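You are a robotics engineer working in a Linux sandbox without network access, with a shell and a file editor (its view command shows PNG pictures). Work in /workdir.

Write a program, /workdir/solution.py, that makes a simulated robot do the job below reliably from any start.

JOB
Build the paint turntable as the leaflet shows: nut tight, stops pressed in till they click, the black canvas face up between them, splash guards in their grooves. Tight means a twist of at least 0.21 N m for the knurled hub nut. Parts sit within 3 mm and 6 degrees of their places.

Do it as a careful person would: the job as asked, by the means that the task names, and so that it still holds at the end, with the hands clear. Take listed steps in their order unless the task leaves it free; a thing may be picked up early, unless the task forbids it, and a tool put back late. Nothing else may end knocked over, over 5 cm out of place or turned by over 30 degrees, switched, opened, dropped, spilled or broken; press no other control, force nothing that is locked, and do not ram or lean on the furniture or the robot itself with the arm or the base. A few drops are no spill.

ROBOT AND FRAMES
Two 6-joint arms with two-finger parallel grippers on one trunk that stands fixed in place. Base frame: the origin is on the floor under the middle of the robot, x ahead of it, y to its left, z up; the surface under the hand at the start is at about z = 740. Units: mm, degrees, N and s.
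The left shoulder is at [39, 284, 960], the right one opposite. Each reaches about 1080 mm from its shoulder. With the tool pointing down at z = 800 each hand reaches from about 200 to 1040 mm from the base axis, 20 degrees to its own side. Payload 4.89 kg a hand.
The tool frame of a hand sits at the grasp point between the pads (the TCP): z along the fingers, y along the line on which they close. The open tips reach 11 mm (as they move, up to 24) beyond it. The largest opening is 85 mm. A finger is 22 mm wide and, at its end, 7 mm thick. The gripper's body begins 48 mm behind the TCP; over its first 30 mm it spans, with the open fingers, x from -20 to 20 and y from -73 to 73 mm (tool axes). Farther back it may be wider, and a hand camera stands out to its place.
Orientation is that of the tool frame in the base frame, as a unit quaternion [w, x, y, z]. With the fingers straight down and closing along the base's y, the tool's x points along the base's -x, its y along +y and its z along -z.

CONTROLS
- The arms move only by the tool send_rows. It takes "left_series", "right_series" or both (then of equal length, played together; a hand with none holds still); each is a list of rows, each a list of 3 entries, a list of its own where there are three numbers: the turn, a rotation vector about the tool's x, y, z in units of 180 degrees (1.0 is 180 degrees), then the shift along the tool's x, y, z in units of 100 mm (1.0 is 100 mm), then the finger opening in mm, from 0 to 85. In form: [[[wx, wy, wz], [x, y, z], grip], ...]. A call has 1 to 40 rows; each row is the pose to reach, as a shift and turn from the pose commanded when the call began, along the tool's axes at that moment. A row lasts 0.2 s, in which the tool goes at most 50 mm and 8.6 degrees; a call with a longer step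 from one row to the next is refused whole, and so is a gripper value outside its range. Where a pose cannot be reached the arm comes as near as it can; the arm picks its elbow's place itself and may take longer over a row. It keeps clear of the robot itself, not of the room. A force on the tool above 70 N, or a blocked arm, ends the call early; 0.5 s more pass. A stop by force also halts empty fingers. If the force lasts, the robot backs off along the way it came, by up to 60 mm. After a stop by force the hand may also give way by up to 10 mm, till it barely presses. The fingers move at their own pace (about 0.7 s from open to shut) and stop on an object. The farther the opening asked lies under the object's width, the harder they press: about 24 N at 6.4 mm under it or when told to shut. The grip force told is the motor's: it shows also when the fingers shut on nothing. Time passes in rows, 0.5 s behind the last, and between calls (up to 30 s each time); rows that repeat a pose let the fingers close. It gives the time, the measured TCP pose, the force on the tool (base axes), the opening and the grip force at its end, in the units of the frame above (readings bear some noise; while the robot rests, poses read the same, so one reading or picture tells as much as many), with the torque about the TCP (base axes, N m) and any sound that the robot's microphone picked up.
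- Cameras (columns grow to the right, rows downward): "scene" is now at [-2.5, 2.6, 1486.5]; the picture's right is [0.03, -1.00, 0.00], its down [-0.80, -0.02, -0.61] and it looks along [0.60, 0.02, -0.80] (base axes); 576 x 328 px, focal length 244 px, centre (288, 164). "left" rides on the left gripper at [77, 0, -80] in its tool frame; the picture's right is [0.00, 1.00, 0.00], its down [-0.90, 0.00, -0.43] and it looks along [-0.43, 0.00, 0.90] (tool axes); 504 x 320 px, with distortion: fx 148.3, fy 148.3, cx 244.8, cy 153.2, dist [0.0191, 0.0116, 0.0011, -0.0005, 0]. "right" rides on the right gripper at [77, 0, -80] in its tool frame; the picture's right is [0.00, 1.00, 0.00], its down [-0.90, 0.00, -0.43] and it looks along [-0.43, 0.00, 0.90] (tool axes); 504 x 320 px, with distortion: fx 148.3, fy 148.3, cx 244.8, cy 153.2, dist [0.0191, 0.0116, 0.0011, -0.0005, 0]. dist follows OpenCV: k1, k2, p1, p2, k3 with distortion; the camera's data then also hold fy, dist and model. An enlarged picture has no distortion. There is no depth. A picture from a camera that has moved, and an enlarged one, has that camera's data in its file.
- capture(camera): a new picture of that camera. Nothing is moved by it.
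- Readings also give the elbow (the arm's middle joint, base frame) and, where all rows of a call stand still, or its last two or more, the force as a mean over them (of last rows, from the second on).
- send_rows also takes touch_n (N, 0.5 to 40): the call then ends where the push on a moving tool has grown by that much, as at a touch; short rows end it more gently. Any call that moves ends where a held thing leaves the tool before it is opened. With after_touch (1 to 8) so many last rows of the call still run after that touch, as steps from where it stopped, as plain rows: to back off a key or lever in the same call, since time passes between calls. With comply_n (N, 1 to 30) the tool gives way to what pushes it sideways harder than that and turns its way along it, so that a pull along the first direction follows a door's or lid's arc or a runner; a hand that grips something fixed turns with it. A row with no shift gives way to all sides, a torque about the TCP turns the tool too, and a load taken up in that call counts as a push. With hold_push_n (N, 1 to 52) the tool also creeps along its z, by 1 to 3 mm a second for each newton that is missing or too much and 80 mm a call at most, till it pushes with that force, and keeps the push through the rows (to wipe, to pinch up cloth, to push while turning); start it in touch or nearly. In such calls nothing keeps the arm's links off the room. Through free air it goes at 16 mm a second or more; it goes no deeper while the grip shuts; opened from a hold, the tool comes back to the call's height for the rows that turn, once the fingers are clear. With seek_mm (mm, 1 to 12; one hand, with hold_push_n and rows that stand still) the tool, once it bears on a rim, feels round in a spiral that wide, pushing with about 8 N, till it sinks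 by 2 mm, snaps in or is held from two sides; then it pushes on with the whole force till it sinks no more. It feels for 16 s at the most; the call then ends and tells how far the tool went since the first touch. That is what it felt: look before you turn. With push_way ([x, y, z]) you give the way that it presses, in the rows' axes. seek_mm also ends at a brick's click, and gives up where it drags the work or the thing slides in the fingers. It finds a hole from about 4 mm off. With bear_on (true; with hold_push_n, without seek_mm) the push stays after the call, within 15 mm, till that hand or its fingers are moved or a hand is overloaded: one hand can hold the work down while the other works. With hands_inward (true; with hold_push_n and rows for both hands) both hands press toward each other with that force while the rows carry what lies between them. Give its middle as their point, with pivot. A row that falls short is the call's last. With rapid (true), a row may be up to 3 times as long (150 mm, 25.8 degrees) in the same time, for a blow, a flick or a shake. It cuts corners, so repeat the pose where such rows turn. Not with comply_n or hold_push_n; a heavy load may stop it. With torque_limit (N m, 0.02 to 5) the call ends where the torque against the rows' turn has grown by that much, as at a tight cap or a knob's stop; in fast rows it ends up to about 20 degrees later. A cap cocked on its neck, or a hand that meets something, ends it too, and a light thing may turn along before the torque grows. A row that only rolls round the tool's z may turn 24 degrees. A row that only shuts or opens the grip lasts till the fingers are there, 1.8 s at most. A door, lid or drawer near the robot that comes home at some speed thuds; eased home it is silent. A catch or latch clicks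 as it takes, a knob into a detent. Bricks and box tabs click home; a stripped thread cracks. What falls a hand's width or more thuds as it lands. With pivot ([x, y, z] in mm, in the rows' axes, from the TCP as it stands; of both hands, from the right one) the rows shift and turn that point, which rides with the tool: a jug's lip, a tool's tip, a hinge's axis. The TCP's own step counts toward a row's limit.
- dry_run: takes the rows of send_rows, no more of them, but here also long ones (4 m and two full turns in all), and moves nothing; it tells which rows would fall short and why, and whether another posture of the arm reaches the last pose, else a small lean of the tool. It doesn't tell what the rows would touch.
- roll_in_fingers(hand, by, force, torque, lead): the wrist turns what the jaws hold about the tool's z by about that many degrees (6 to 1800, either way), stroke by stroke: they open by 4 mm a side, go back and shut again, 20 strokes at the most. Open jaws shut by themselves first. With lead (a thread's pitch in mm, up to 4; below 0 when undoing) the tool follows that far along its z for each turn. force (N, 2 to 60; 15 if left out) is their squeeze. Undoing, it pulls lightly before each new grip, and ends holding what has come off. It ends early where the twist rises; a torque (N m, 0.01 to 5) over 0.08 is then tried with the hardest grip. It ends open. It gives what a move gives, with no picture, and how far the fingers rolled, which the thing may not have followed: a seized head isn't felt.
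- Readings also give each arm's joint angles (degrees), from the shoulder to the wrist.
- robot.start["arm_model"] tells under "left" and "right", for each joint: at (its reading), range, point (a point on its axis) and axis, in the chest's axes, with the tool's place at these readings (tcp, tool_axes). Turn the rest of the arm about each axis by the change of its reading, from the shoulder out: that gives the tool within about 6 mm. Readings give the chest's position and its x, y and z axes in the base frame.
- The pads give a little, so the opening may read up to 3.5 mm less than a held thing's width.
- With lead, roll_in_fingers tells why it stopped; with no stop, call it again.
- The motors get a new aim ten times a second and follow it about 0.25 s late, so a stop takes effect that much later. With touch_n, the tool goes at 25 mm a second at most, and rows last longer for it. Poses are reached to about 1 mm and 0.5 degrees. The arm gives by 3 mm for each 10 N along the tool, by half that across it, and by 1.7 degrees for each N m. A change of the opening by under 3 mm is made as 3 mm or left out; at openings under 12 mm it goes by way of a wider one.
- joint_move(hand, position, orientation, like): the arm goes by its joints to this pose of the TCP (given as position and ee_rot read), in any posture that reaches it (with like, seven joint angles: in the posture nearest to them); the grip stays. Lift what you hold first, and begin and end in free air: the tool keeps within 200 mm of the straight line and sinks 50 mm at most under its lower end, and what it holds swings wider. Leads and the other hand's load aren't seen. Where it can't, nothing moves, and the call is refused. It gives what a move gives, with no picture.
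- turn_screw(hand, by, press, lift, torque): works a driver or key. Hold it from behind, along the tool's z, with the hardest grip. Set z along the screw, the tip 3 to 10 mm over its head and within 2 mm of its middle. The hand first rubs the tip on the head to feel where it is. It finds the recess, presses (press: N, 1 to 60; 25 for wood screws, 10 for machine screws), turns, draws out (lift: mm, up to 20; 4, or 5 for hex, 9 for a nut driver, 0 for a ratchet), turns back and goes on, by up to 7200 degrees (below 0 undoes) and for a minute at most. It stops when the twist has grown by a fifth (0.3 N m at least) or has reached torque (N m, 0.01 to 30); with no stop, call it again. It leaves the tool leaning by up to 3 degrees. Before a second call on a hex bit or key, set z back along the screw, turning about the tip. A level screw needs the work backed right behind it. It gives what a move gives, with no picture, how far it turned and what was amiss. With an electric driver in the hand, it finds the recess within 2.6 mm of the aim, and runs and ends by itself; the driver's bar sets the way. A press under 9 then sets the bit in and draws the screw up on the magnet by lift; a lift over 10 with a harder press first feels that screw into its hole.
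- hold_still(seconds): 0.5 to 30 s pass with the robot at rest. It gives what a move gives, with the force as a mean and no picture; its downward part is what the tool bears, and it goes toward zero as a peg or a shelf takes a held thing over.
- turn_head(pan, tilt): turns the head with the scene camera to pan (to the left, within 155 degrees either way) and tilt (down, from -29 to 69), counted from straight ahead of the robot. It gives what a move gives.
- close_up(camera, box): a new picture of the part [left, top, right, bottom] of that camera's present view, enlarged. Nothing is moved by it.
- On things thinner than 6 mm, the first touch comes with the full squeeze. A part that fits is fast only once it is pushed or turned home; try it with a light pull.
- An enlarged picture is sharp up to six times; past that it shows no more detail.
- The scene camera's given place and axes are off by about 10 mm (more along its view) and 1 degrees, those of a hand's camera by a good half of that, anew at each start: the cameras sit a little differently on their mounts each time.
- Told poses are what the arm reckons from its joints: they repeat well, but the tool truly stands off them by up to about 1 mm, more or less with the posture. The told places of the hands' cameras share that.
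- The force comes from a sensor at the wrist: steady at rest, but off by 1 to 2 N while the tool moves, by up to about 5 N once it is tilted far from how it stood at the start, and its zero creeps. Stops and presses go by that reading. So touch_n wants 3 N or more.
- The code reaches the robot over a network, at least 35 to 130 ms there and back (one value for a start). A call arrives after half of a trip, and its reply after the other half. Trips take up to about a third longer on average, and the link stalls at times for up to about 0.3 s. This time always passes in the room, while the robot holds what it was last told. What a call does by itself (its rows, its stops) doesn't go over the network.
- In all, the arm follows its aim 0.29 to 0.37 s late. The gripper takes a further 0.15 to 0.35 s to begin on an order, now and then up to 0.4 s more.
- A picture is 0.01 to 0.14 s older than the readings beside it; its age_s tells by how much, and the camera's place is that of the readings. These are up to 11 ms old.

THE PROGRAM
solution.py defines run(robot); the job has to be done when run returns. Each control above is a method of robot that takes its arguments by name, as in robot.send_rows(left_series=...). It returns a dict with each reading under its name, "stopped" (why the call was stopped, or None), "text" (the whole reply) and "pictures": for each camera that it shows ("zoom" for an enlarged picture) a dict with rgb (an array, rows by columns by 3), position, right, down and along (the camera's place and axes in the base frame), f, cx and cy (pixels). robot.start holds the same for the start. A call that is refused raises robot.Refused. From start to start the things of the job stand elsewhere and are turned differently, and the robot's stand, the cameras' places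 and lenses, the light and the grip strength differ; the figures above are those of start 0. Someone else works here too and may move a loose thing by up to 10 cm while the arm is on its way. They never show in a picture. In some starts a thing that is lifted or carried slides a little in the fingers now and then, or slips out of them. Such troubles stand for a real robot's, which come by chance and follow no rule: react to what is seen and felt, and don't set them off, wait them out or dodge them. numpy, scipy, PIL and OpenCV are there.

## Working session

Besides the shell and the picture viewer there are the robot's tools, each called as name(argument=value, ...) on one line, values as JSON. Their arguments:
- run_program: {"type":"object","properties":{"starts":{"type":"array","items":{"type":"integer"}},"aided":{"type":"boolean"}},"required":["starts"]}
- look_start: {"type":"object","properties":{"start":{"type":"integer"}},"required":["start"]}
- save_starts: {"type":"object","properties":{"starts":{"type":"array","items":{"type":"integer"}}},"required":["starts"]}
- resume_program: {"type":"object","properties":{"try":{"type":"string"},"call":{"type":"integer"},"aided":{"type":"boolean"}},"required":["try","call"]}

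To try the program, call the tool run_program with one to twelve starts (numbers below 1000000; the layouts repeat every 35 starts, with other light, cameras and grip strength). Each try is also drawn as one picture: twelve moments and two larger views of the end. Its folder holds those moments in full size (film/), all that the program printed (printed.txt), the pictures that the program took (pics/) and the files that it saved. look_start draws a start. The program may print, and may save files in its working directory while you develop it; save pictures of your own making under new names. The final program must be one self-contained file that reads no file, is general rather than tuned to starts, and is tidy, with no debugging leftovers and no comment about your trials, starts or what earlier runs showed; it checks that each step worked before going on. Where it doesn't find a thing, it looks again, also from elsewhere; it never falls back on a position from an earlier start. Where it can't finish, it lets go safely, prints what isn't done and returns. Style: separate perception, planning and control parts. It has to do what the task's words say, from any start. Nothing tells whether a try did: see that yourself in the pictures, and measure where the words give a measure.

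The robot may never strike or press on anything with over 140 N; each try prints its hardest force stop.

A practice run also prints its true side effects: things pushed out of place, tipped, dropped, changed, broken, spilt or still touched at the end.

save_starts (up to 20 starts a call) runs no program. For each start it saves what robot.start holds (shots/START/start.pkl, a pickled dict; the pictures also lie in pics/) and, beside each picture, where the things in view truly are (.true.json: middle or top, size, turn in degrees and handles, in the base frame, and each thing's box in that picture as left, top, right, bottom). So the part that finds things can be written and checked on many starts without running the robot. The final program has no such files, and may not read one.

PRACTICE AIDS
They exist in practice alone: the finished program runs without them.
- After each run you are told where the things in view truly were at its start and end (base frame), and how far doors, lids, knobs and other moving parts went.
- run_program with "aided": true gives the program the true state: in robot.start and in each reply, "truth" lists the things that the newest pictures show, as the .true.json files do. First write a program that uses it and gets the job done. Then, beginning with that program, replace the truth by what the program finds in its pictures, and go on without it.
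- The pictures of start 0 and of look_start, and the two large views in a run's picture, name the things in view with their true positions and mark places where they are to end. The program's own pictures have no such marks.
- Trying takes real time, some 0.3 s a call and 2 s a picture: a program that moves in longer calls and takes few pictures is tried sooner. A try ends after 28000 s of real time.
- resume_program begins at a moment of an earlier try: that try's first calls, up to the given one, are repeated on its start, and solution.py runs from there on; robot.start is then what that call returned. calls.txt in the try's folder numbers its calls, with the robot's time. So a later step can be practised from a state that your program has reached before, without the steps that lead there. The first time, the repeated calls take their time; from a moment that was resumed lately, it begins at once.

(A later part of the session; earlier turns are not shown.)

```bash
cd /workdir && cat src/i_carry.py
```

```text
# ======================================================================================
# Control: taking things and setting them on their seats
# ======================================================================================

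# offsets tried when a thing does not go in: away from the hand's camera, across that, and about the upright
NUDGES = [(0, 0, 0), (1.3, 0, 0), (0, 0, 1), (0, 0, -1), (-1.3, 0, 0), (0, 1.1, 0), (0, -1.1, 0), (2.5, 0, 0),
          (0, 0, 0)]
CRAMPED = 4.5


class Lost(Setback):
    """A thing is not where it was believed to be."""


class Cramped(Missing):
    """No hand can get at a thing, or with it to its seat."""


class Carrier:
    """Moves single things, checking each stage."""

    def __init__(self, rig, lookout):
        self.rig, self.lookout, self.bench = rig, lookout, rig.bench
        self.failures = collections.defaultdict(list)

    def spaces(self, thing):
        return [self.rig.space_alone(hand, [thing]) for hand in self.rig.hands.values()]

    def plans(self, thing, seat):
        """Where the thing goes next on the way to its seat, and the ways to get it there, the best first."""
        spaces, usual = self.spaces(thing), GRASPS[thing.shape]
        for goal in next_seats(self.bench, thing, seat):
            plans = grasp_plans(spaces, thing, goal, usual) if thing.pose.tilt < ASKEW else []
            plans = plans or grasp_plans(spaces, thing, goal, usual + AWKWARD_GRASPS.get(thing.shape, []))
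            if plans:
                return goal, plans
        return seat, []

    def hardship(self, thing, seat):
        return min((plan.cost for plan in self.plans(thing, seat)[1]), default=math.inf)

    def mount(self, thing, seat):
        """Gets a thing onto its seat, beginning anew after a setback."""
        for _ in range(10):
            hand, goal, plan = self.reach_for(thing, seat)
            attempt = plan.side, thing.pose @ plan.grasp.tool
            try:
                self.carry(hand, thing, plan, goal)
            except Slipped as setback:
                print(f"{thing.shape.name}: {setback}")
                self.draw_back(hand, thing, plan.grasp)
            except Setback as setback:
                self.failures[thing].append(attempt)
                if not isinstance(setback, Lost):
                    raise
                print(f"{thing.shape.name}: {setback}")
            if goal is seat and self.is_seated(hand, thing, seat):
                thing.parent = seat.parent
                return
            self.lookout.find_again(hand, thing)
        raise Missing(f"the {thing.shape.name} cannot be mounted")

    def carry(self, hand, thing, plan, seat):
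        """Takes a thing to its seat, or back if it does not go in."""
        turns = turns_at(0, 0, range(0, 360, thing.shape.period or 15))
        origin = Seat(Thing(thing.shape, thing.pose), turns, LIFT_FREE.get(thing.shape, 0.0) + 6, is_rough=True)
        self.take(hand, thing, plan.grasp)
        try:
            self.set_down(hand, plan.grasp, seat, plan.place)
        except Setback:
            if hand.load:
                self.set_down(hand, plan.grasp, origin, origin.parent.pose)
            raise

    def draw_back(self, hand, thing, grasp):
        """Takes the fingers away from a thing that has slipped out of them."""
        away = hand.pose @ Pose(grasp.back @ grasp.lifted.R)
        if self.rig.space(hand, [thing]).line_cost([hand.pose, away], gripper_balls(grasp.release), -2.0) < math.inf:
            hand.jaws(grasp.release)
            hand.go(away, step=12)

    def is_seated(self, hand, thing, seat):
        """Looks whether a thing that left the hand at or over its seat lies on it."""
        last, thing.pose = thing.pose, seat.nearest(thing.pose)
        if np.linalg.norm(flat(last.p - thing.pose.p)) < 12 and self.lookout.confirm(self.witness(hand, thing), thing):
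            return True
        thing.pose = last
        return False

    def witness(self, hand, thing):
        """The hand whose camera can see a thing that this hand has hold of."""
        return self.rig.other(hand) if thing.shape is CANVAS else hand

    def reach_for(self, thing, seat):
        """Brings a hand before the thing, by the best plan that has a free path and is unlike those that failed."""
        def likeness(plan):
            return sum(0.3 + 2 * np.all(tool.gap(thing.pose @ plan.grasp.tool) < vec(4, 10))
                       for side, tool in self.failures[thing] if side == plan.side)

        goal, plans = self.plans(thing, seat)
        for drags in range(5):
            if plans and (drags or plans[0].cost < CRAMPED or thing.shape not in BARS):
                break
            if not self.drag(thing, LINK_MARGIN) and (plans or not self.drag(thing, LEAST_LINK_MARGIN)):
                break
            goal, plans = self.plans(thing, seat)
        for plan in sorted(plans, key=lambda plan: plan.cost + likeness(plan)):
            hand = self.rig.hands[plan.side]
            try:
                self.rig.give_room(hand)
                hand.grip = plan.grasp.wide
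                self.rig.travel(hand, thing.pose @ plan.grasp.tool.shifted(plan.grasp.back))
                return hand, goal, plan
            except NoWay:
                continue
        raise Cramped(f"no hand can get at the {thing.shape.name}")

    def drag(self, thing, link_margin):
        """Draws a thing by shut fingertips on its top to where there is more room; tells whether there is a way."""
        for side, tool, way in drag_plans(self.spaces(thing), thing, link_margin)[:30]:
            hand, in_thing = self.rig.hands[side], thing.pose.inv() @ tool
            try:
                self.rig.give_room(hand)
                hand.grip = 0.0
                self.rig.travel(hand, tool.raised(35))
            except NoWay:
                continue
            if self.lookout.update(hand, thing):
                tool = thing.pose @ in_thing
                hand.go(tool.raised(35))
                if hand.feel(tool.raised(-4), 3.0, 2.0):
                    pressed = hand.pose.raised(-1.8)
                    hand.go(pressed, pressed.shifted(way), step=8)
                    thing.pose = thing.pose.shifted(way)
                hand.go(hand.pose.raised(35), step=12)
            if not self.lookout.update(hand, thing, reach=30, turn=30):
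                self.lookout.find_again(hand, thing)
            return True
        return False

    def take(self, hand, thing, grasp):
        """From before a thing: looks at it, takes hold of it and lifts it free."""
        if self.witness(hand, thing) is hand and not self.lookout.update(hand, thing, reach=12):
            raise Lost("it is not where it was seen")
        tool, space = thing.pose @ grasp.tool, self.rig.space(hand, [thing])
        before, path = tool.shifted(thing.pose.R @ grasp.back), way_out(space, thing, grasp)
        if not path or space.line_cost([tool, before], gripper_balls(grasp.wide), -2.0) == math.inf:
            raise Setback("there is no room for the fingers")
        hand.settle(before, 1.5, 1.0)
        if grasp.is_pinch:
            hand.settle(tool.raised(8))
            short = hand.feel(tool.raised(-5), 4.0, 1.0)
            if short < 6.5:
                hand.go(hand.pose.raised(-3) if short else tool, step=2)
                hand.seize(thing, grasp)
        elif hand.feel(tool, 5.0) < 2.0:
            hand.settle(tool, 1.0, 0.6)
            hand.seize(thing, grasp)
        if not hand.load:
            hand.jaws(grasp.wide)
            hand.go(before, step=12)
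            raise Lost("the fingers did not get round it")
        hand.go(*path, step=8 if thing.shape is CANVAS else 14)

    def reachable(self, hand, seat, place):
        """The seat's place as planned or, if the thing sits so in the fingers that this is out of reach, another."""
        space, shape = self.rig.space_alone(hand), hand.load.shape

        def cost(pose):
            tool = pose @ hand.hold.inv()
            way = [tool.raised(drop_height(shape, pose, tool, hand.width)), tool.raised(seat.entry + 12)]
            return space.line_cost(way, gripper_balls(round(hand.width)), -3.0)

        place = seat.nearest(place)
        return place if cost(place) < math.inf else next(iter(cheapest(seat.places(), cost)), place)

    def aim(self, hand, seat, place):
        """Brings the held thing just over its seat, as both are seen now; gives the seat's place."""
        def over_seat(clearance):
            return self.reachable(hand, seat, place).raised(seat.entry + clearance) @ hand.hold.inv()

        self.rig.give_room(hand)
        for _ in range(3):
            if seat.marks is None:
                break
            marks = seat.parent.pose(seat.marks)
            self.rig.move_to_see(hand, poses_around(over_seat(22)), marks + 0.5 * EZ)
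            if self.lookout.update(hand, seat.parent, seat.marks, turn=seat.turn):
                break
            self.lookout.find_base(hand)
        else:
            raise Setback(f"the {seat.parent.shape.name} is not to be seen")
        for _ in range(2):
            self.rig.travel(hand, over_seat(12 if seat.marks is None else 6))
            if not self.lookout.measure_load(hand) and not seat.is_rough:
                raise Setback(f"the {hand.load.shape.name} does not sit in the fingers as it should")
            if hand.pose.gap(over_seat(6))[1] < 4:
                break
            hand.go(hand.pose.raised(15), step=12)
        return self.reachable(hand, seat, place)

    def set_down(self, hand, grasp, seat, place):
        """Lowers the held thing onto its seat, lets go and draws back."""
        thing = hand.load
        for away, across, turn in (nudge for nudge in NUDGES if thing.shape.period or not nudge[2]):
            place = self.aim(hand, seat, place)
            shift = rot(hand.pose.yaw * EZ) @ vec(-away, across, 0)
            aimed = place.shifted(shift).turned(turn * min(1.5, 50 / thing.shape.radius) * EZ)
            if self.lower(hand, aimed, seat):
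                hand.let_go(grasp.release)
                thing.pose = place
                hand.go(hand.pose.shifted(place.R @ grasp.back), step=14)
                return
            hand.go(aimed.raised(seat.entry + 18) @ hand.hold.inv(), step=12)
        raise Setback(f"the {thing.shape.name} does not go onto its seat")

    def lower(self, hand, place, seat):
        """Lowers the held thing, slowly where it enters its seat and where it lands; tells whether it got there."""
        tool, start = place @ hand.hold.inv(), seat.entry + 1.5
        drop = drop_height(hand.load.shape, place, tool, hand.width)
        hand.settle(tool.raised(max(seat.entry, drop) + 3))
        if seat.is_snug:
            if not hand.dip(7.0, place.R):
                return False
            tool, start = hand.pose.at_height(tool.p[2]), hand.pose.p[2] - tool.p[2] - 3
        heights, end = [max(start, drop)], drop or -2.5
        while heights[-1] > end:
            heights.append(max(end, heights[-1] - (4.5 if 8 < heights[-1] < seat.entry - 7 else 1.5)))
        return hand.thread_down(tool, heights, drop + seat.slack, 7.0 if seat.is_snug else 3.5)
```

```bash
cd /workdir && cat x_drag.py; cat t60.py; cat t61.py; cat t7.py; cat fuzz5.py
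```

```text
def run(robot):
    np.set_printoptions(precision=1, suppress=True, linewidth=170)
    link = Link.__new__(Link); link.robot, link.readings, link.clicks = robot, dict(robot.start), 0
    r = link.call("hold_still", seconds=0.5)
    hand = Hand.__new__(Hand); hand.link, hand.side, hand.grip, hand.load = link, "right", 0.0, None
    def bar():
        r = link.call("capture", camera="right")
        t = [t for t in r.get("truth", []) if "green" in t["name"]][0]
        return upright(*t["centre"][:2], 740, t["yaw"]), t["tilt"]
    first = hand.pose
    for roll, err, ang, length in ((40, (0, 0), 130, 15), (40, (2, 1), 150, 15), (-40, (0, 0), 130, 15), (-40, (-2, -1), 170, 15),
                           (40, (-1, 2.5), 150, 15), (40, (1.5, -2.5), 130, 15), (40, (3, 2), 150, 15), (25, (0, 0), 100, 60)):
        b, _ = bar()
        turn = first @ Pose((0, 0, 0), rot(roll * EZ))
        tool = touching(b((-82, 0, 14)) + vec(*err, 0), turn)
        hand.go(tool.raised(30)); hand.settle(tool.raised(8))
        zero = hand.force_at_rest()
        left = hand.feel(tool.raised(-7), 3.0, 1.5); z0 = hand.pose.p[2] - tool.p[2]
        pressed = hand.pose.raised(-1.8); way = length * heading(ang)
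        hand.go(pressed, pressed.shifted(way), step=8)
        f = hand.force_at_rest() - zero; z1 = hand.pose.p[2] - tool.p[2]
        hand.go(hand.pose.raised(30), step=12)
        c, tilt = bar()
        print(roll, err, "slopes", np.round(tool.R[2] * 100), "touch at %.1f end %.1f" % (z0, z1), "f", f, "way", way[:2], "hole moved", (c((-82, 0, 14)) - b((-82, 0, 14)))[:2], "bar", c.p[:2], round(c.yaw), tilt)
exec(open('fake.py').read().split("\nif __name__=='__main__':\n  for s in")[0])
for s in map(int,sys.argv[1:]):
  R,j=make(s); b=j.bench
  for f in (j.first_washer,j.bearing,j.hub,j.orange_arm): f()
  g=j.the(GREEN_BAR); sp=j.carrier.spaces(g)
  for m in (12,3):
    t0=time.process_time(); P=drag_plans(sp,g,m); print(s,m,len(P),'%.1fs'%(time.process_time()-t0))
    for side,t,w in P[:3]: print('   ',side,g.pose.inv()(t(25*EZ)),t.R[:,2],w,solve_joints(side,t),solve_joints(side,t.shifted(w)),sp[side=='right'].seen_share(t.raised(35),g.pose(g.shape.spots),0).round(2))
    if P: break
  t0=R.t; j.green_arm(); print('ok',R.t-t0,flush=True)
exec(open('fuzz5.py').read().rsplit('\nif __name__',1)[0])
for seed in map(int,sys.argv[1:]):
    R,j,thing,s=setup(seed); d0=j.carrier.drag; p0=j.carrier.plans
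    def drag(t,m):
        a=t.pose; r=d0(t,m); print(seed,'  drag',m,r,a.p[:2],'->',t.pose.p[:2],flush=True); return r
    def plans(t,seat):
        r=p0(t,seat); print(seed,'  plans',[(p.side[0],round(float(p.cost),1)) for p in r[1][:3]],[round(float(min(sp.cost(t.pose@g.tool,gripper_balls(g.wide))+g.cost for g in GRASPS[t.shape])),1) for sp in j.carrier.spaces(t)]); return r
    j.carrier.drag=drag; j.carrier.plans=plans
    try: j.green_arm(); print('ok')
    except Exception as e: print(repr(e))
exec(open('dev.py').read()); exec(''.join(open('src/'+f).read() for f in sorted(os.listdir('src')) if f[0] in 'ghij'))
LEAF={20:(736,-240,-0.9),21:(703,-262,-0.2),22:(732,-267,0.4),24:(722,-242,-0.2),25:(681,-257,0.1),26:(705,-244,0.0),27:(613,-249,0.9),0:(707,-256,0),1:(710,-256,0),5:(655,-250,1.8),8:(754,-245,-4),9:(702,-250,-1.5),12:(698,-250,.4),15:(735,-250,-2.7),17:(748,-248,0),10:(707,-250,0),3:(676,-247,.8)}
def bench_of(s):
    b=Bench(); t=T(s,'primed')[0]['centre']; ox,oy=t[0]-1025,t[1]-20
    def th(shape,x,y,z,yaw=0): b.things.append(Thing(shape,upright(x,y,z,yaw))); return b.things[-1]
    t=T(s,'turntable base')[0]; b.base=Thing(BASE,upright(*t['centre'][:2],740,wrap(t['yaw'],90)))
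    x,y,a=LEAF.get(s,(707,-252,0)); b.leaflet=Thing(LEAFLET,upright(x+ox,y+oy,740,a))
    for y in (71,-1): th(WASHER,891+ox,y+oy,758)
    for x in (496,442,388,334): th(STOP,x+ox,85+oy,754)
    for y in (-103,-138,-173,-208): th(GUARD,410+ox,y+oy,746)
    th(CANVAS,1025+ox,20+oy,780)
    for sh,n in ((BEARING,'bearing'),(HUB,'turntable hub'),(NUT,'nut'),(ORANGE_BAR,'orange'),(GREEN_BAR,'green')):
        t=T(s,n)[0]; th(sh,*t['centre'][:2],740,t['yaw'])
    b.add_holders(); return b
def space(b,side,without=()):
    o='left' if side=='right' else 'right'
    return Space(side,b.obstacles(without),arm_balls(o,solve_joints(o,PARKED[o]),85))
class Car:
  def __init__(s,b): s.b=b
  def plans(s,thing,seat): return grasp_plans([space(s.b,x,[thing]) for x in ('left','right')],thing,seat)
  def mount(s,thing,seat):
    b=s.b; P=s.plans(thing,seat)
    if not P: print('  !!',thing.shape.name,'NO PLAN',end=''); thing.pose=seat.places()[0]; thing.parent=seat.parent; return
    c,side,g,place=P[0]; sp=space(b,side,[thing]); tool=thing.pose@g.tool; out=way_out(sp,thing,g); body=hand_balls(g.width,thing.shape,g.lifted.inv())
    above=place.raised(seat.entry+12)@g.lifted
    try:
        r0=space(b,sp.side).route(solve_joints(sp.side,PARKED[sp.side]),tool.shifted(thing.pose.R@g.back),hand_balls(g.wide))
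        r1=sp.route(sp.joints(out[-1]),above,body,g.lifted.R[2]); n='%d/%d'%(len(r0),len(r1))
    except Setback as e: n='!!'+str(e)
    lean=math.degrees(math.acos(min(1,-tool.R[2,2])))
    if side=='right' or c>4 or n[0]=='!' or out[0].gap(out[1])[0] or lean>1: print(' | %s %s c%.1f l%d %s%s'%(thing.shape.name[:3],sp.side[0],c,lean,n,' slide' if out[0].gap(out[1])[0] else ''),end='')
    if thing.shape is CANVAS: print(' yaw %d->%d cross %d j5 %d %d'%(bearing_of(tool.R[:,2]),bearing_of(above.R[:,2]),wrap(place.yaw,90),sp.joints(tool)[4],sp.joints(above)[4]),end='')
    thing.pose=place; thing.parent=seat.parent
if __name__=='__main__':
  for s in [int(a) for a in sys.argv[1:]] or [0,1,2,3,5,6,7,8,9,10,11,12,13,14,15,16,17,18,19]:
    b=bench_of(s); print(s,end=''); t0=time.time(); j=Job.__new__(Job); j.bench=b; j.carrier=Car(b)
    for f in (j.first_washer,j.bearing,j.hub,j.orange_arm,j.green_arm,j.second_washer,j.nut): f()
    for bar,x in itertools.product(j.bars(),(82,-82)): j.carrier.mount(j.loose(STOP),Seat(bar,turns_at(x,17),7))
    for bar in j.bars():
        pair=[x for x in b.all(STOP) if x.parent is bar]
        plan=lambda: pressing_poses([space(b,x) for x in ('left','right')],[x.pose(24*EZ) for x in pair])
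        print(' | press',round(bar.pose.yaw),[round(j.cross_turned(a,plan)[0],1) for a in (0,45,-45)],end='')
    C,hub=j.the(CANVAS),j.the(HUB); seat=Seat(hub,turns_at(0,48,QUARTERS),14)
    cs={a:j.cross_turned(a,lambda:min((p.cost for p in j.carrier.plans(C,seat)),default=math.inf)) for a in range(-45,45,15)}
    print(' |',[round(float(c),1) for c in cs.values()],end=''); a=min(cs,key=cs.get); b.move(hub,hub.pose.turned(a*EZ)); j.carrier.mount(C,seat); b.move(hub,hub.pose.turned(-a*EZ))
    j.guards()
    print('  %.0fs'%(time.time()-t0),flush=True)
"""fuzz5.py seed0 seed1: the green bar lies anywhere past the leaflet"""
src=open('fake.py').read().rsplit('\nif __name__',1)[0]; exec(src)
import builtins
LAY=[0,1,5,8,9,12,15,17,20,21,22,24,25,26,27]
def setup(seed):
    rng=np.random.default_rng(seed); s=LAY[rng.integers(len(LAY))]; R,j=make(s); b=j.bench
    def put(thing,seat): thing.pose=seat.places()[0]; thing.parent=seat.parent
    real=j.carrier.mount; j.carrier.mount=put
    for name,f in j.steps()[1:5]: f()
    j.carrier.mount=real
    thing=j.the(GREEN_BAR); c=j.the(CANVAS).pose.p
    for _ in range(500):
        pose=upright(rng.uniform(930,1080),c[1]+rng.uniform(-305,-200),740,rng.normal(0,25) if rng.random()<.75 else rng.uniform(0,180))
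        if Solids(b.obstacles([thing])[1:]).distances(pose(thing.shape.edges[:,:3])).min()<12: continue
        thing.pose=pose; return R,j,thing,s
if __name__=='__main__':
  for seed in range(int(sys.argv[1]),int(sys.argv[2])):
    x=setup(seed)
    if not x: continue
    R,j,thing,s=x; p0=thing.pose; c0=time.process_time(); drags=[]; d0=j.carrier.drag
    def drag(t,m): r=d0(t,m); drags.append((m,r)); return r
    j.carrier.drag=drag
    try: j.perform('g',j.green_arm); res='ok'
    except (Missing,Setback) as e: res='FAIL '+repr(e)[:20]
    except Exception: res='CRASH '+traceback.format_exc()[-600:]
    print(seed,'L',s,p0.p[:2].round(),round(p0.yaw),'leaf',j.bench.leaflet.pose.p[:2].round(),res,drags,'t %.0f cpu %.0f'%(R.t,time.process_time()-c0),flush=True)
```

```bash
cd /workdir && cat src/c_kit.py
```

```text
# ======================================================================================
# The kit: each shape has its origin in the middle of its foot
# ======================================================================================

TABLE_Z = 740.0
PLATE_TOP, SPINDLE_TOP, POST_TOP, GROOVE = 17.0, 47.0, 87.0, 122.5
HUB_DECK, STUD_TOP, BAR_HEIGHT, STOP_CIRCLE, NUT_PITCH = 24.0, 57.0, 14.0, 82.0, 1.5
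QUARTERS = (0.0, 90.0, 180.0, 270.0)


def ring(radius, z, x=0.0, y=0.0):
    """Edge samples, as rows of place and direction, round a level circle."""
    t = np.linspace(0, 2 * math.pi, int(12 + 3 * radius), endpoint=False)
    return np.c_[x + radius * np.cos(t), y + radius * np.sin(t), np.full(len(t), z), -np.sin(t), np.cos(t), 0 * t]


def line(start, end, spacing):
    start, way = np.array(start, float), np.subtract(end, start)
    count = max(2, round(np.linalg.norm(way) / spacing))
    t = (np.arange(count) + 1.0) / (count + 1)
    return np.c_[start + t[:, None] * way, np.tile(unit(way), (count, 1))]


def outline(corners, z, spacing):
    return np.vstack([line((*a, z), (*b, z), spacing) for a, b in zip(corners, [*corners[1:], corners[0]])])


def rectangle(half_x, half_y, x=0.0, y=0.0):
    return [(x + half_x, y + half_y), (x - half_x, y + half_y), (x - half_x, y - half_y), (x + half_x, y - half_y)]


def prism(corners, low, high, spacing):
    uprights = [line((*c, low), (*c, high), spacing) for c in corners]
    return np.vstack([outline(corners, low, spacing), outline(corners, high, spacing), *uprights])


def placed_edges(edges, pose):
    return np.c_[pose(edges[:, :3]), edges[:, 3:] @ pose.R.T]


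def four_times(edges):
    return np.vstack([placed_edges(edges, upright(0, 0, 0, yaw)) for yaw in QUARTERS])


class Shape:
    """What a kind of thing looks like and what room it takes.

    face is the solid whose top shows its colour, period the turn after which it looks the same (0 if round),
    barrels are upright round walls (radius, low, high) whose outline depends on where they are seen from,
    and rests are the tilts at which it may come to lie when it falls.
    """

    def __init__(self, name, colour, period, solids, edges, barrels=(), face=None, rests=()):
        self.name, self.colour, self.period, self.rests = name, colour, period, rests
        self.solids, self.edges, self.barrels = solids, np.vstack(edges), barrels
        self.height, self.middle = self.edges[:, 2].max(), solids[0].pose.p
        self.radius = np.hypot(self.edges[:, 0], self.edges[:, 1]).max()
        self._describe_face(face or solids[0])

    def _describe_face(self, face):
        """Places to sample when searching: the face's core, spots all over it, its rim from inside and outside."""
        half, circle = face.half, np.array([heading(30.0 * k) for k in range(12)])
        self.detail = min(half[:2].max() / 14, half[:2].min(), max(3.5, half[:2].min() / 22))
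        self.apart = np.clip(1.2 * half, 8, 140) * (1.6 if self.period == 180 else 1.0)
        self.core = face.pose(0.72 * half[:2].min() * circle[::2] + half[2] * EZ)
        if face.is_round:
            spots, rim, outward = np.vstack([0.6 * circle, 0.82 * circle]), circle, circle
        else:
            spots = np.array([(x, y, 0) for x in np.linspace(-0.92, 0.92, 12) for y in (-0.7, 0, 0.7)])
            outward = np.repeat(circle[::3], 2, axis=0)
            rim = outward + np.cross(EZ, outward) * np.tile([[0.4], [-0.4]], (4, 1))
        self.spots = face.pose((spots + EZ) * half)
        self.inside = face.pose((rim + EZ) * half - outward * np.minimum(3.0, 0.6 * half))
        self.outside = face.pose((rim + EZ) * half + outward * 3.5)
        points, normal = self.edges[:, :3], face.pose.R[:, 2]
        hidden = np.any([s.hides(face.pose(1e4 * EZ), points + 0.3 * normal) for s in self.solids], axis=0)
        on_top = ((points - face.pose.p) @ normal > half[2] - 0.8) & (np.abs(self.edges[:, 3:] @ normal) < 0.5)
        self.crest = self.edges[on_top & ~hidden]
        self.outline = (self.crest if self.radius > 50 else self.edges)[::2, :3]

    def laid(self, R, spot):
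        """The pose with these axes in which the shape's middle lies over a spot and its lowest edge as high as that."""
        return Pose(spot - flat(R @ self.middle) - (self.edges[:, :3] @ R[2]).min() * EZ, R)

    def edges_from(self, eye):
        """All edge samples, with the outlines of round walls for an eye in the shape's frame."""
        found, bearing = [self.edges], bearing_of(eye)
        for radius, low, high in self.barrels:
            if math.hypot(eye[0], eye[1]) > 1.5 * radius:
                spread = math.degrees(math.acos(radius / math.hypot(eye[0], eye[1])))
                for foot in (radius * heading(bearing + spread), radius * heading(bearing - spread)):
                    found.append(line(foot + low * EZ, foot + high * EZ, 2.0))
        return np.vstack(found)


def _base():
    half = [(110.6, 110.6), (119.25, 110.6), (119.25, 117.6), (125.75, 117.6), (125.75, 110.6), (134.2, 110.6)]
    top = half + [(134.2, 134.2)] + [c[::-1] for c in half[:0:-1]]
    post = [outline(top, POST_TOP, 3.0)]
    post += [line((*c, PLATE_TOP), (*c, POST_TOP), 9.0) for c in rectangle(11.85, 11.85, GROOVE, GROOVE)]
    post += [line((134, -110, PLATE_TOP), (134, 110, PLATE_TOP), 6.0)]
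    solids = [slab(134, 134, 0, PLATE_TOP), drum(5, PLATE_TOP, SPINDLE_TOP - 3),
              drum(3.2, PLATE_TOP, SPINDLE_TOP)]
    solids += [slab(11.8, 11.8, PLATE_TOP, POST_TOP, x, y) for x, y in rectangle(GROOVE, GROOVE)]
    return Shape("base", "wood", 90, solids, [four_times(np.vstack(post)), ring(3.2, SPINDLE_TOP)],
                 [(5, PLATE_TOP + 14, SPINDLE_TOP - 4)])


def _hub():
    lug = [(13.2, 13.2), (23.5, 13.2), (19.0, 19.0), (13.2, 23.5)]
    lugs = four_times(np.vstack([outline(lug, 30, 1.5), line((13.2, 13.2, 24), (23.5, 13.2, 24), 2.0),
                                 line((13.2, 13.2, 24), (13.2, 23.5, 24), 2.0)]))
    solids = [drum(27.8, 0, HUB_DECK - 0.4), drum(5, HUB_DECK, STUD_TOP - 4),
              drum(3, HUB_DECK, STUD_TOP)]
    solids += [slab(3.5, 3.5, HUB_DECK, 30, x, y) for x, y in rectangle(16.7, 16.7)]
    return Shape("hub", "purple", 90, solids, [ring(28, 0.3), ring(27.9, HUB_DECK - 0.4), lugs, ring(3.0, STUD_TOP)],
                 [(28, 1, HUB_DECK - 1), (5, 32, STUD_TOP - 5)], rests=(25, 90, 130))


def _bar(colour, notch_up):
    flat, notched = (0.0, BAR_HEIGHT) if notch_up else (BAR_HEIGHT, 0.0)
    middle = BAR_HEIGHT / 2
    edges = [outline(rectangle(100, 12), flat, 4.0), outline(rectangle(12.5, 12), middle, 3.0),
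             ring(5.8, flat), ring(5.8, middle)]
    solids = [slab(12.5, 12, flat, middle)]
    for side in (1, -1):
        edges += [outline(rectangle(43.75, 12, side * 56.25), notched, 4.0)]
        edges += [ring(3.6, z, side * STOP_CIRCLE) for z in (0.0, BAR_HEIGHT)]
        edges += [line((side * 100, y, 0), (side * 100, y, BAR_HEIGHT), 3.0) for y in (12, -12)]
        solids += [slab(43.75, 12, 0, BAR_HEIGHT, side * 56.25)]
    return Shape(colour + " cross arm", colour, 180, solids, edges, face=slab(100, 12, 0, BAR_HEIGHT))


def _disc(name, colour, radius, bore, height):
    """Its rims are bevelled."""
    edges = [ring(radius - 0.3, height - 0.1), ring(bore, height), ring(radius - 0.2, 0.1)]
    return Shape(name, colour, 0, [drum(radius - 0.3, 0, height - 0.1)], edges,
                 [(radius - 0.1, 1, height - 1)] if height > 5 else [], rests=(25, 55, 90))


def _leaflet():
    """The board leans back from its foot, which runs along x; it faces +y."""
    board = Pose((0, 0, 3), rot(-60.5 * EX)) @ Pose((0, -151.5, 0))
    edges = placed_edges(outline(rectangle(211.7, 151.5), 0, 10.0), board)
    return Shape("leaflet", "paper", 360, [slab(211.7, 151.5, -3, 0).placed(board)], [edges])


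def _board(name, colour, period, half_x, half_y, height, spacing):
    return Shape(name, colour, period, [slab(half_x, half_y, 0, height)],
                 [prism(rectangle(half_x, half_y), 0, height, spacing)])


BASE, HUB, LEAFLET = _base(), _hub(), _leaflet()
BARS = ORANGE_BAR, GREEN_BAR = _bar("orange", True), _bar("green", False)
WASHER = _disc("washer", "steel", 17.0, 5.85, 2.0)
BEARING = _disc("thrust bearing", "steel", 20.0, 5.9, 11.0)
NUT = _disc("hub nut", "black", 15.75, 5.25, 14.0)
DISCS = WASHER, BEARING, NUT
STOP = Shape("stop", "red", 0, [drum(12.8, 0, 9.3), drum(5, 9, 21), drum(3, 9, 24), drum(3.5, -10, 0)],
             [ring(12.8, 0), ring(12.85, 9.3), ring(3, 24)], [(13, 1, 8.5), (5, 12, 20)], rests=(46, 90, 125))
CANVAS = _board("canvas", "black", 90, 75, 75, 18, 5.0)
GUARD = _board("splash guard", "white", 180, 117, 2.5, 95, 5.0)
GUARD.edges = np.vstack([GUARD.edges] + [line((x, -2.5, 95), (x, 2.5, 95), 0.6) for x in (117, -117)])


class Thing:
    """A thing of some shape where it is believed to be, and the thing that it is mounted on."""

    def __init__(self, shape, pose):
        self.shape, self.pose, self.parent = shape, pose, None

    def solids(self):
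        return [s.placed(self.pose) for s in self.shape.solids]

    def rides_on(self, other):
        return self is other or (self.parent is not None and self.parent.rides_on(other))
```

```bash
cd /workdir && sed -n 1,400p src/f_plan.py
```

```text
# ======================================================================================
# Planning: the bench as it is known, free paths, grasps and viewpoints
# ======================================================================================

PARKED = {"left": tool_down((340, 580, 1100)), "right": tool_down((340, -510, 1150))}
OTHER = {"left": "right", "right": "left"}
HAND_CAMERA = Pose((77, 0, -80), rot(-25.35 * EY) @ rot(90 * EZ))
SIDE_COST = {"left": 0.0, "right": 0.5}
LINK_MARGIN, LEAST_LINK_MARGIN, ARM_MARGIN, TRAVEL_MARGIN = 12.0, 3.0, 10.0, 14.0
ON_SIDE = 60.0  # a thing tilted more than this has to be tipped up before it can be mounted


class Setback(Exception):
    """A step went wrong in a way that is worth another try."""


class NoWay(Setback):
    """An arm cannot get to a pose."""


class Bench:
    """The things found so far, the holders they came in, and the spots of the bare table where some of them lay."""

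    def __init__(self):
        self.things, self.holders, self.spots = [], [], []
        self.base = self.leaflet = None

    def all(self, shape):
        return [t for t in self.things if t.shape is shape]

    def solids(self, without=()):
        things = [t for t in (self.base, self.leaflet, *self.things) if t and t not in without]
        return [s for t in things for s in t.solids()] + self.holders

    def obstacles(self, without=()):
        """The solids, the table, the trunk, and the ground behind the leaflet, which no camera surveys."""
        behind = [slab(216, 156, -150, 6).placed(LEAFLET.solids[0].pose), block((-215, -600, 0), (215, -150, 275)),
                  block((-320, -600, 0), (320, -230, 275))]
        table = block((150, -1500, TABLE_Z - 100), (2000, 1500, TABLE_Z))
        return [table, TRUNK, *(s.placed(self.leaflet.pose) for s in behind), *self.solids(without)]

    def move(self, thing, pose):
        """Puts a thing at a pose, with all that is mounted on it."""
        change = pose @ thing.pose.inv()
        for rider in (t for t in self.things if t.rides_on(thing)):
            rider.pose = (change @ rider.pose).levelled()
        thing.pose = pose

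    def gap_under(self, thing, pose):
        """How far a thing at this pose would be from the nearest thing that could bear it."""
        return Solids(self.obstacles([thing])).distances(pose(thing.shape.edges[:, :3])).min()

    def settled(self, thing, pose):
        """A measured pose laid flat on the top that it nearly lies on, or else just kept out of the table."""
        solids = self.obstacles([thing])
        tops = [s.pose.p[2] + s.half[2] for s, gap in zip(solids, Solids(solids).distances(pose.p[None])) if gap < 3]
        floor = min(tops, key=lambda top: abs(top - pose.p[2]), default=math.inf)
        if abs(floor - pose.p[2]) < 3 and pose.tilt < max(ASKEW, 90 / thing.shape.radius):
            return pose.levelled().at_height(floor)
        return pose.raised(max(0.0, TABLE_Z - pose(thing.shape.edges[:, :3])[:, 2].min()))

    def add_holders(self):
        """Adds what the parts stand in or on, and the corner past the leaflet where the paint is kept."""
        for shape, beyond, half_width, top in ((WASHER, 22, 17, 6), (STOP, 30, 17, 14), (GUARD, 20, 68, 28)):
            places = np.array([t.pose.p for t in self.all(shape)])
            first, last = max(itertools.product(places, places), key=lambda pair: np.linalg.norm(pair[0] - pair[1]))
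            row = upright(*(first + last)[:2] / 2, TABLE_Z, bearing_of(last - first))
            self.holders.append(slab(np.linalg.norm(last - first) / 2 + beyond, half_width, 0, top).placed(row))
        self.spots = [t.pose.p for t in self.things if t.pose.p[2] < TABLE_Z + 1]
        self.holders += [drum(7, -18, 0).placed(t.pose) for t in self.all(WASHER)]
        canvas = self.all(CANVAS)[0].pose
        self.holders += [slab(x, y, -40, 0).placed(canvas) for x, y in ((72, 33), (33, 72))]
        corner = upright(canvas.p[0], self.leaflet.pose.p[1], TABLE_Z)
        self.holders += [block((x, -500, 0), (500, y, 195)).placed(corner) for x, y in ((10, -95), (80, -55))]


def arm_balls(side, q, opening):
    return np.vstack([link_balls(side, q), placed_balls(gripper_balls(opening), tool_pose(side, q))])


def load_balls(shape, pose_in_tool):
    points = np.vstack([thinned(shape.edges, 90)[:, :3], shape.edges[shape.edges[:, 2].argmin(), :3]])
    points = np.vstack([points, *(s.pose(-s.half[2] * EZ) for s in shape.solids)])
    return np.c_[pose_in_tool(points), np.zeros(len(points))]


def hand_balls(opening, shape=None, pose_in_tool=None):
    """Balls in the tool frame that cover the gripper and what it holds."""
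    return np.vstack([gripper_balls(opening), *([load_balls(shape, pose_in_tool)] if shape else [])])


class Space:
    """The room that one arm has between solids and the balls of the other arm."""

    def __init__(self, side, solids, other_arm, link_margin=LINK_MARGIN):
        self.side, self.solid_list, self.solids, self.other_arm = side, solids, Solids(solids), other_arm
        self.link_margin = link_margin

    def with_margin(self, link_margin):
        return Space(self.side, self.solid_list, self.other_arm, link_margin)

    def gaps(self, q, body):
        """How far the arm with this hand keeps from each solid, and from the other arm."""
        links = link_balls(self.side, q) + vec(0, 0, 0, self.link_margin)
        balls = np.vstack([links, placed_balls(body, tool_pose(self.side, q))])
        apart = cdist(balls[:, :3], self.other_arm[:, :3]) - balls[:, 3:] - self.other_arm[:, 3]
        return np.r_[(self.solids.distances(balls[:, :3]) - balls[:, 3]).min(axis=1), apart.min() - ARM_MARGIN]

    def joints(self, tool):
        q = solve_joints(self.side, tool)
        return q if joints_allowed(q) else None

    def cost(self, tool, body, least_gap=-0.4):
        """How cramped a tool pose is; infinite if it is out of reach or touches something."""
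        q = self.joints(tool)
        if q is None:
            return math.inf
        gaps = self.gaps(q, body)
        if gaps.min() < least_gap:
            return math.inf
        room = np.r_[q - JOINT_LOW, JOINT_HIGH - q]
        return np.exp(-gaps / 7).sum() + 0.7 * np.exp(-room / 9).sum() + 0.1 * (q[5] / 90) ** 2

    def line_cost(self, tools, body, least_gap=-0.4):
        """The mean cost along straight moves through some tool poses."""
        costs = [self.cost(tools[0], body, least_gap)]
        for a, b in zip(tools, tools[1:]):
            count = max(1, math.ceil(a.gap(b)[0] / 22))
            for k in range(count):
                if costs[-1] < math.inf:
                    costs.append(self.cost(a.toward(b, (k + 1) / count), body, least_gap))
            if costs[-1] == math.inf or np.abs(self.joints(a) - self.joints(b)).max() > 60:
                return math.inf
        return np.mean(costs)

    def bears(self, shape, pose):
        """Tells whether there is something under all of a thing's foot."""
        return self.solids.distances(pose(shape.edges[shape.edges[:, 2] < 0.5, :3])).min(axis=0).max() < 1.0

    def lets_pass(self, shape, poses, graze=0.3):
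        """Tells whether a thing gets through some poses without closing in on a solid by more than a graze."""
        steps = [a.toward(b, t) for a, b in zip(poses, poses[1:]) for t in np.linspace(0, 1, 2 + int(a.gap(b)[0] / 8))]
        gaps = (self.solids.distances(pose(shape.edges[::2, :3])).min(axis=1) for pose in steps)
        least = np.minimum(next(gaps) - graze, 4.0)
        return all(np.all(gap >= least) for gap in gaps)

    def raised(self, tool, z):
        """Joint angles with the tool as it is turned but at a height, drawn toward the shoulder as reach requires."""
        inward = unit(flat(SHOULDER * MIRROR[self.side] - tool.p))
        options = (self.joints(tool.at_height(max(z, tool.p[2])).shifted(10 * k * inward)) for k in range(25))
        return next((q for q in options if q is not None), None)

    def route(self, start, goal, body, upside=None):
        """Joint angles to pass on the way to a tool pose; upside is the tool's direction that has to stay up."""
        end, here = self.joints(goal), tool_pose(self.side, start)
        if end is None:
            raise NoWay(f"the {self.side} arm does not reach {goal.p.round()}")
        ends = np.minimum(self.gaps(start, body), self.gaps(end, body))
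        least_up = None if upside is None else min(here.R[2] @ upside, goal.R[2] @ upside) - 0.15

        def free(a, b, margin):
            count = 1 + math.ceil(np.abs((b - a) * SWING).sum() / 1.2)
            for t in sorted(np.linspace(0, 1, count), key=lambda t: (t * 7.3) % 1):
                q = a + t * (b - a)
                if np.any(self.gaps(q, body) < np.minimum(margin, ends - 1.0)):
                    return False
                if upside is not None and tool_pose(self.side, q).R[2] @ upside < least_up:
                    return False
            return True

        heights = range(int(min(here.p[2], goal.p[2])) + 30, 1300, 35)
        lifts = [[self.raised(here, z), self.raised(goal, z)] for z in heights]
        for margin in (TRAVEL_MARGIN, TRAVEL_MARGIN / 3):
            for vias in ([], *lifts):
                stations = [start, *vias, end]
                if all(q is not None for q in vias) and all(free(a, b, margin) for a, b in zip(stations, stations[1:])):
                    return stations[1:]
            vias = [*itertools.chain(*lifts), *map(self.joints, poses_between(here, goal))]
            stations = shortest_way([start, end, *(q for q in vias if q is not None and free(q, q, margin))],
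                                    functools.partial(free, margin=margin))
            if stations:
                return stations
        raise NoWay(f"no free path for the {self.side} arm to {goal.p.round()}")

    def seen_share(self, tool, points, opening, carried=()):
        """The share of the points that the hand's camera would see from a tool pose."""
        camera = tool @ HAND_CAMERA
        q = camera.inv()(points)
        inside = (np.abs(q[:, 0]) < 1.4 * q[:, 2]) & (np.abs(q[:, 1]) < 0.9 * q[:, 2])
        own = [s.placed(tool) for s in (*gripper_blockers(opening), *carried)]
        return (inside & unhidden(camera.p, points, [*own, *self.solid_list])).mean()

    def viewpoint(self, tools, points, body, opening, carried=()):
        """Of some tool poses, the earlier ones preferred, a free one that shows the points well."""
        best, best_score = None, -math.inf
        for rank, tool in enumerate(tools):
            score = self.seen_share(tool, points, opening, carried) - 0.3 * rank / len(tools)
            if score > best_score:
                score -= 0.05 * self.cost(tool, body, 8.0)
                if score > best_score:
                    best, best_score = tool, score
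        if best is None:
            raise NoWay(f"no free viewpoint for the {self.side} hand")
        return best


def shortest_way(stations, is_free):
    """The joint angles to pass from the first of some stations to the second by free moves; None if there are none."""
    lengths, cleared = cdist(np.array(stations) * SWING, np.array(stations) * SWING) ** 1.4 + 25, set()
    for _ in range(400):
        following, way = dijkstra(lengths, indices=1, return_predecessors=True)[1], [0]
        if following[0] < 0:
            break
        while way[-1] != 1:
            way.append(following[way[-1]])
        for a, b in sorted(set(zip(way, way[1:])) - cleared):
            if not is_free(stations[a], stations[b]):
                lengths[a, b] = lengths[b, a] = 0
                break
            cleared.add((a, b))
        else:
            return [stations[k] for k in way[1:]]
    return None


def poses_between(start, goal):
    """Poses scattered round and over the straight way between two."""
    chance = np.random.default_rng(0)
    shifts = chance.uniform((-220, -220, 0), (220, 220, 380), (70, 3)) * chance.uniform(0.15, 1, (70, 1))
    return [start.toward(goal, t).shifted(shift) for t, shift in zip(np.linspace(-0.3, 1.3, 70).clip(0, 1), shifts)]


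def poses_around(tool):
    """Poses near a tool pose and turned like it, the nearest first."""
    shifts = [vec(x, y, z) for x in range(-30, 151, 30) for y in (0, 40, -40, 75, -75) for z in (0, 35, 70)]
    ahead = upright(0, 0, 0, bearing_of(-tool.R[:, 0])).R
    return [tool.shifted(ahead @ s) for s in sorted(shifts, key=np.linalg.norm)]


def poses_leant(side, tool, about):
    """A tool pose, and others that lean back toward the shoulder about a point and so take less reach."""
    axis = np.cross(EZ, unit(flat(SHOULDER * MIRROR[side] - tool.p)))
    return [tool.turned(lean * axis, about) for lean in (0, 12, 24)]


def poses_facing(point, distance, yaw=0.0, lean=0.0):
    """Tool poses whose camera looks at a point from about this distance, turn and lean, the closest to these first."""
    options = itertools.product(range(-180, 180, 30), (0, 12, 24, 36), (0, 40, 90))
    poses = []
    for turn, more_lean, farther in sorted(options, key=lambda o: abs(o[0]) / 60 + o[1] / 12 + o[2] / 50):
        tool = tool_down((0, 0, 0), yaw + turn, lean + more_lean)
        camera = point - (distance + farther) * (tool.R @ unit(vec(-0.14, 0, 1)))
        poses.append(tool.shifted(camera - tool(HAND_CAMERA.p)))
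    return poses


def poses_before_face(middle, normal, present):
    """Tool poses whose camera looks down on an upright face from either side, those by the present one first."""
    pairs = zip(*(poses_facing(middle, 270, bearing_of(way), 36) for way in (normal, -normal)))
    tools = [tool for pair in pairs for tool in pair
             if 0.45 < abs(unit(middle - tool(HAND_CAMERA.p)) @ normal) < 0.88]
    return sorted(tools, key=lambda tool: tool.gap(present)[0] > 25)


class Grasp:
    """A way to hold a thing: the tool's pose in the thing's frame as it closes and once it has lifted.

    The hand comes from back, opened to wide. A pinch is taken with the fingertips on the floor.
    """

    def __init__(self, tool, width, wide, back, cost=0.0, lifted=None, is_pinch=False):
        self.tool, self.width, self.wide, self.back, self.cost = tool, width, wide, back, cost
        self.lifted, self.is_pinch = lifted or tool, is_pinch
        self.shut, self.release = width - 8.0 if width > 20 else 0.0, min(wide, width + 11)


def drop_height(shape, place, tool, width):
    """How far over its place a thing is let go, so that the fingertips of this tool pose keep off what bears it."""
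    tips = tool([(*c, tip_reach(width)) for c in rectangle(11, width / 2 + 7)])
    foot = place.p[2] if place.tilt < ASKEW else place(shape.edges[:, :3])[:, 2].min()
    return 0.0 if shape is CANVAS else max(0.0, foot + 1 - tips[:, 2].min())


def tips_at(point, tool, width):
    """The tool so shifted that its fingertips, shut on this width, end at a point."""
    return Pose(point - tool.R[:, 2] * tip_reach(width), tool.R)


def touching(point, tool):
    """The tool so shifted that the lowest part of its shut fingertips lies at a point."""
    corners = np.array([(*c, tip_reach(0)) for c in rectangle(10.5, 6.5)]) @ tool.R.T
    return Pose(point - np.average(corners, axis=0, weights=np.exp(corners[:, 2].min() - corners[:, 2])), tool.R)


def round_grasps(width, tips, leans, rise):
    """Across a round thing, the fingertips this high over its foot."""
    grasps = []
    for yaw, lean, gap in itertools.product(range(0, 360, 15), leans, (13, 7)):
        corner = 11 * abs(math.sin(math.radians(lean)))
        height = tips + corner if tips > 0 else tips
        grasps.append(Grasp(tips_at(height * EZ, tool_down(EZ, yaw, lean), width), width, width + gap, rise * EZ,
                            abs(lean) / 25 + (13 - gap) / 10))
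    return grasps


def slanting_grasps(shape, width, reaches):
    """Across a round thing from any direction; reaches are where the fingertips end, aside and past its middle."""
    grasps = []
    for yaw, lean in itertools.product(range(0, 360, 15), range(-135, 136, 15)):
        tool = tool_down(EZ, yaw, lean)
        grasps += [Grasp(tips_at(shape.middle + tool.R @ vec(aside, 0, past), tool, width), width, width + gap,
                         -45 * tool.R[:, 2], 0.3 + abs(lean) / 40 + (13 - gap) / 10 + abs(aside) / 30 + (4 - past) / 4)
                   for aside, past in reaches for gap in (13, 7)]
    return grasps


def pinches(width):
    """Across a thin, flat disc. Square fingertips ride up over its rim, so they lean and meet it by a corner."""
    grasps = []
    for yaw, lean, ahead in itertools.product(range(0, 360, 15), (15, -15, 28, -28), (9, 12, 7)):
        tips = math.copysign(ahead, lean) * heading(yaw) + (0.2 + 11 * math.sin(math.radians(abs(lean)))) * EZ
        grasps.append(Grasp(tips_at(tips, tool_down(EZ, yaw, lean), width), width, width + 8, 35 * EZ,
                            abs(lean) / 60 + abs(ahead - 9) / 6, is_pinch=True))
    return grasps


def bar_grasps():
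    grasps = []
    for yaw, offset, lean, roll in itertools.product((0, 180), (50, 65, 80, -50), (0, 10, 20, 30, 40), (0, 12, -12)):
        tool = tool_down(EZ, yaw, lean).turned(roll * EX)
        tips = (2 + 11 * math.sin(math.radians(lean)) + abs(roll) / 3) * EZ - offset * heading(yaw)
        cost = lean / 50 + abs(roll) / 8 + abs(offset - 50) / 200
        grasps += [Grasp(tips_at(tips, tool, 24), 24, wide, -45 * tool.R[:, 2], cost + (38 - wide) / 10)
                   for wide in (38, 32)]
    return grasps


def guard_grasps():
    return [Grasp(tips_at(71 * EZ - 17 * heading(yaw), tool_down(EZ, yaw, lean), 5), 5, 22, 50 * EZ, abs(lean) / 15)
            for yaw in (0, 180) for lean in (0, 12, -12)]


def canvas_grasps():
    """From the side near a corner, where the canvas overhangs its block.

    The lower pad meets its rim first and scoops it up, so that it swings level with the pads as it lifts.
    """
    def on_lower_pad(rim, tool, opening):
        return tool.shifted(rim - tool((0, -np.sign(tool.R[2, 1]) * opening / 2, tip_reach(opening) - 26)))

    grasps = []
    for edge, corner, skew, pitch, side in itertools.product(QUARTERS, (50, -50), range(-40, 41, 10),
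                                                             (4, 8, 12, 16, 20), (1, -1)):
        rim, yaw = upright(0, 0, 0, edge)((-75, corner - skew / 3, 0)), edge + skew
        grasps.append(Grasp(on_lower_pad(rim, tool_level(EZ, yaw, pitch, side), 40), 18, 52, -52 * heading(yaw),
                            abs(skew) / 80 + pitch / 30, on_lower_pad(rim, tool_level(EZ, yaw, 0, side), 18)))
    return grasps


GRASPS = {WASHER: round_grasps(34, -5, (0, 8, 16), 45), BEARING: round_grasps(40, 2, (0, 15, -15), 45),
          HUB: round_grasps(56, 6, (0, 15, -15, 30), 68), NUT: round_grasps(32, 2, (0, 15, -15), 45),
          STOP: round_grasps(26, 1.5, (0,), 45), ORANGE_BAR: bar_grasps(), GREEN_BAR: bar_grasps(),
          GUARD: guard_grasps(), CANVAS: canvas_grasps()}
PINCHES, OFF_MIDDLE = pinches(34), [(0, 4), (6, 3), (-6, 3)]
AWKWARD_GRASPS = {WASHER: slanting_grasps(WASHER, 34, [(x, z) for x in (0, 6, -6) for z in (4, 2.5)]) + PINCHES,
                  BEARING: slanting_grasps(BEARING, 40, OFF_MIDDLE), HUB: slanting_grasps(HUB, 56, [(0, 7)]),
                  NUT: slanting_grasps(NUT, 32, OFF_MIDDLE), STOP: slanting_grasps(STOP, 26, OFF_MIDDLE)}
LIFT_FREE = {GUARD: 22.0, STOP: 11.0, WASHER: 4.0}
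# where a fingertip is set on a thing to draw it along, and how far it may be drawn
DRAGS = {**{bar: ([(*c, BAR_HEIGHT) for c in rectangle(94, 4) + [(55, 0), (-55, 0)]], (70, 110, 150)) for bar in BARS},
         **{disc: (disc.core[::2], (25, 50, 80)) for disc in DISCS}}


class Seat:
    """Where a thing belongs on its parent.

    The poses are equally good and in the parent's frame; entry is how far above them the thing comes free;
    marks are points of the parent that the carrying hand's camera has to see to tell where the seat is,
    and turn is by how much that view may correct the parent's turn. A thing that stops less than slack short is in.
    A snug seat has no lead-in, so the way into it is found by feel, and the thing may rub in it.
    A rough seat is only a place to lay a thing down, however it sits in the fingers.
    """

    def __init__(self, parent, poses, entry, marks=None, turn=0.0, slack=3.0, is_snug=False, is_rough=False):
        self.parent, self.poses, self.entry, self.marks, self.turn = parent, poses, entry, marks, turn
        self.slack, self.is_snug, self.is_rough = slack + 3.0 * is_rough, is_snug, is_rough

    def places(self):
        return [self.parent.pose @ p for p in self.poses]

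    def nearest(self, pose):
        return min(self.places(), key=lambda p: sum(p.gap(pose)))


def turns_at(x, z, yaws=range(0, 360, 15)):
    return [upright(x, 0, z, yaw) for yaw in yaws]


def table_seat(bench, thing, tilts):
    """Free places on the table for a thing that lies askew, tipped up to some tilts."""
```

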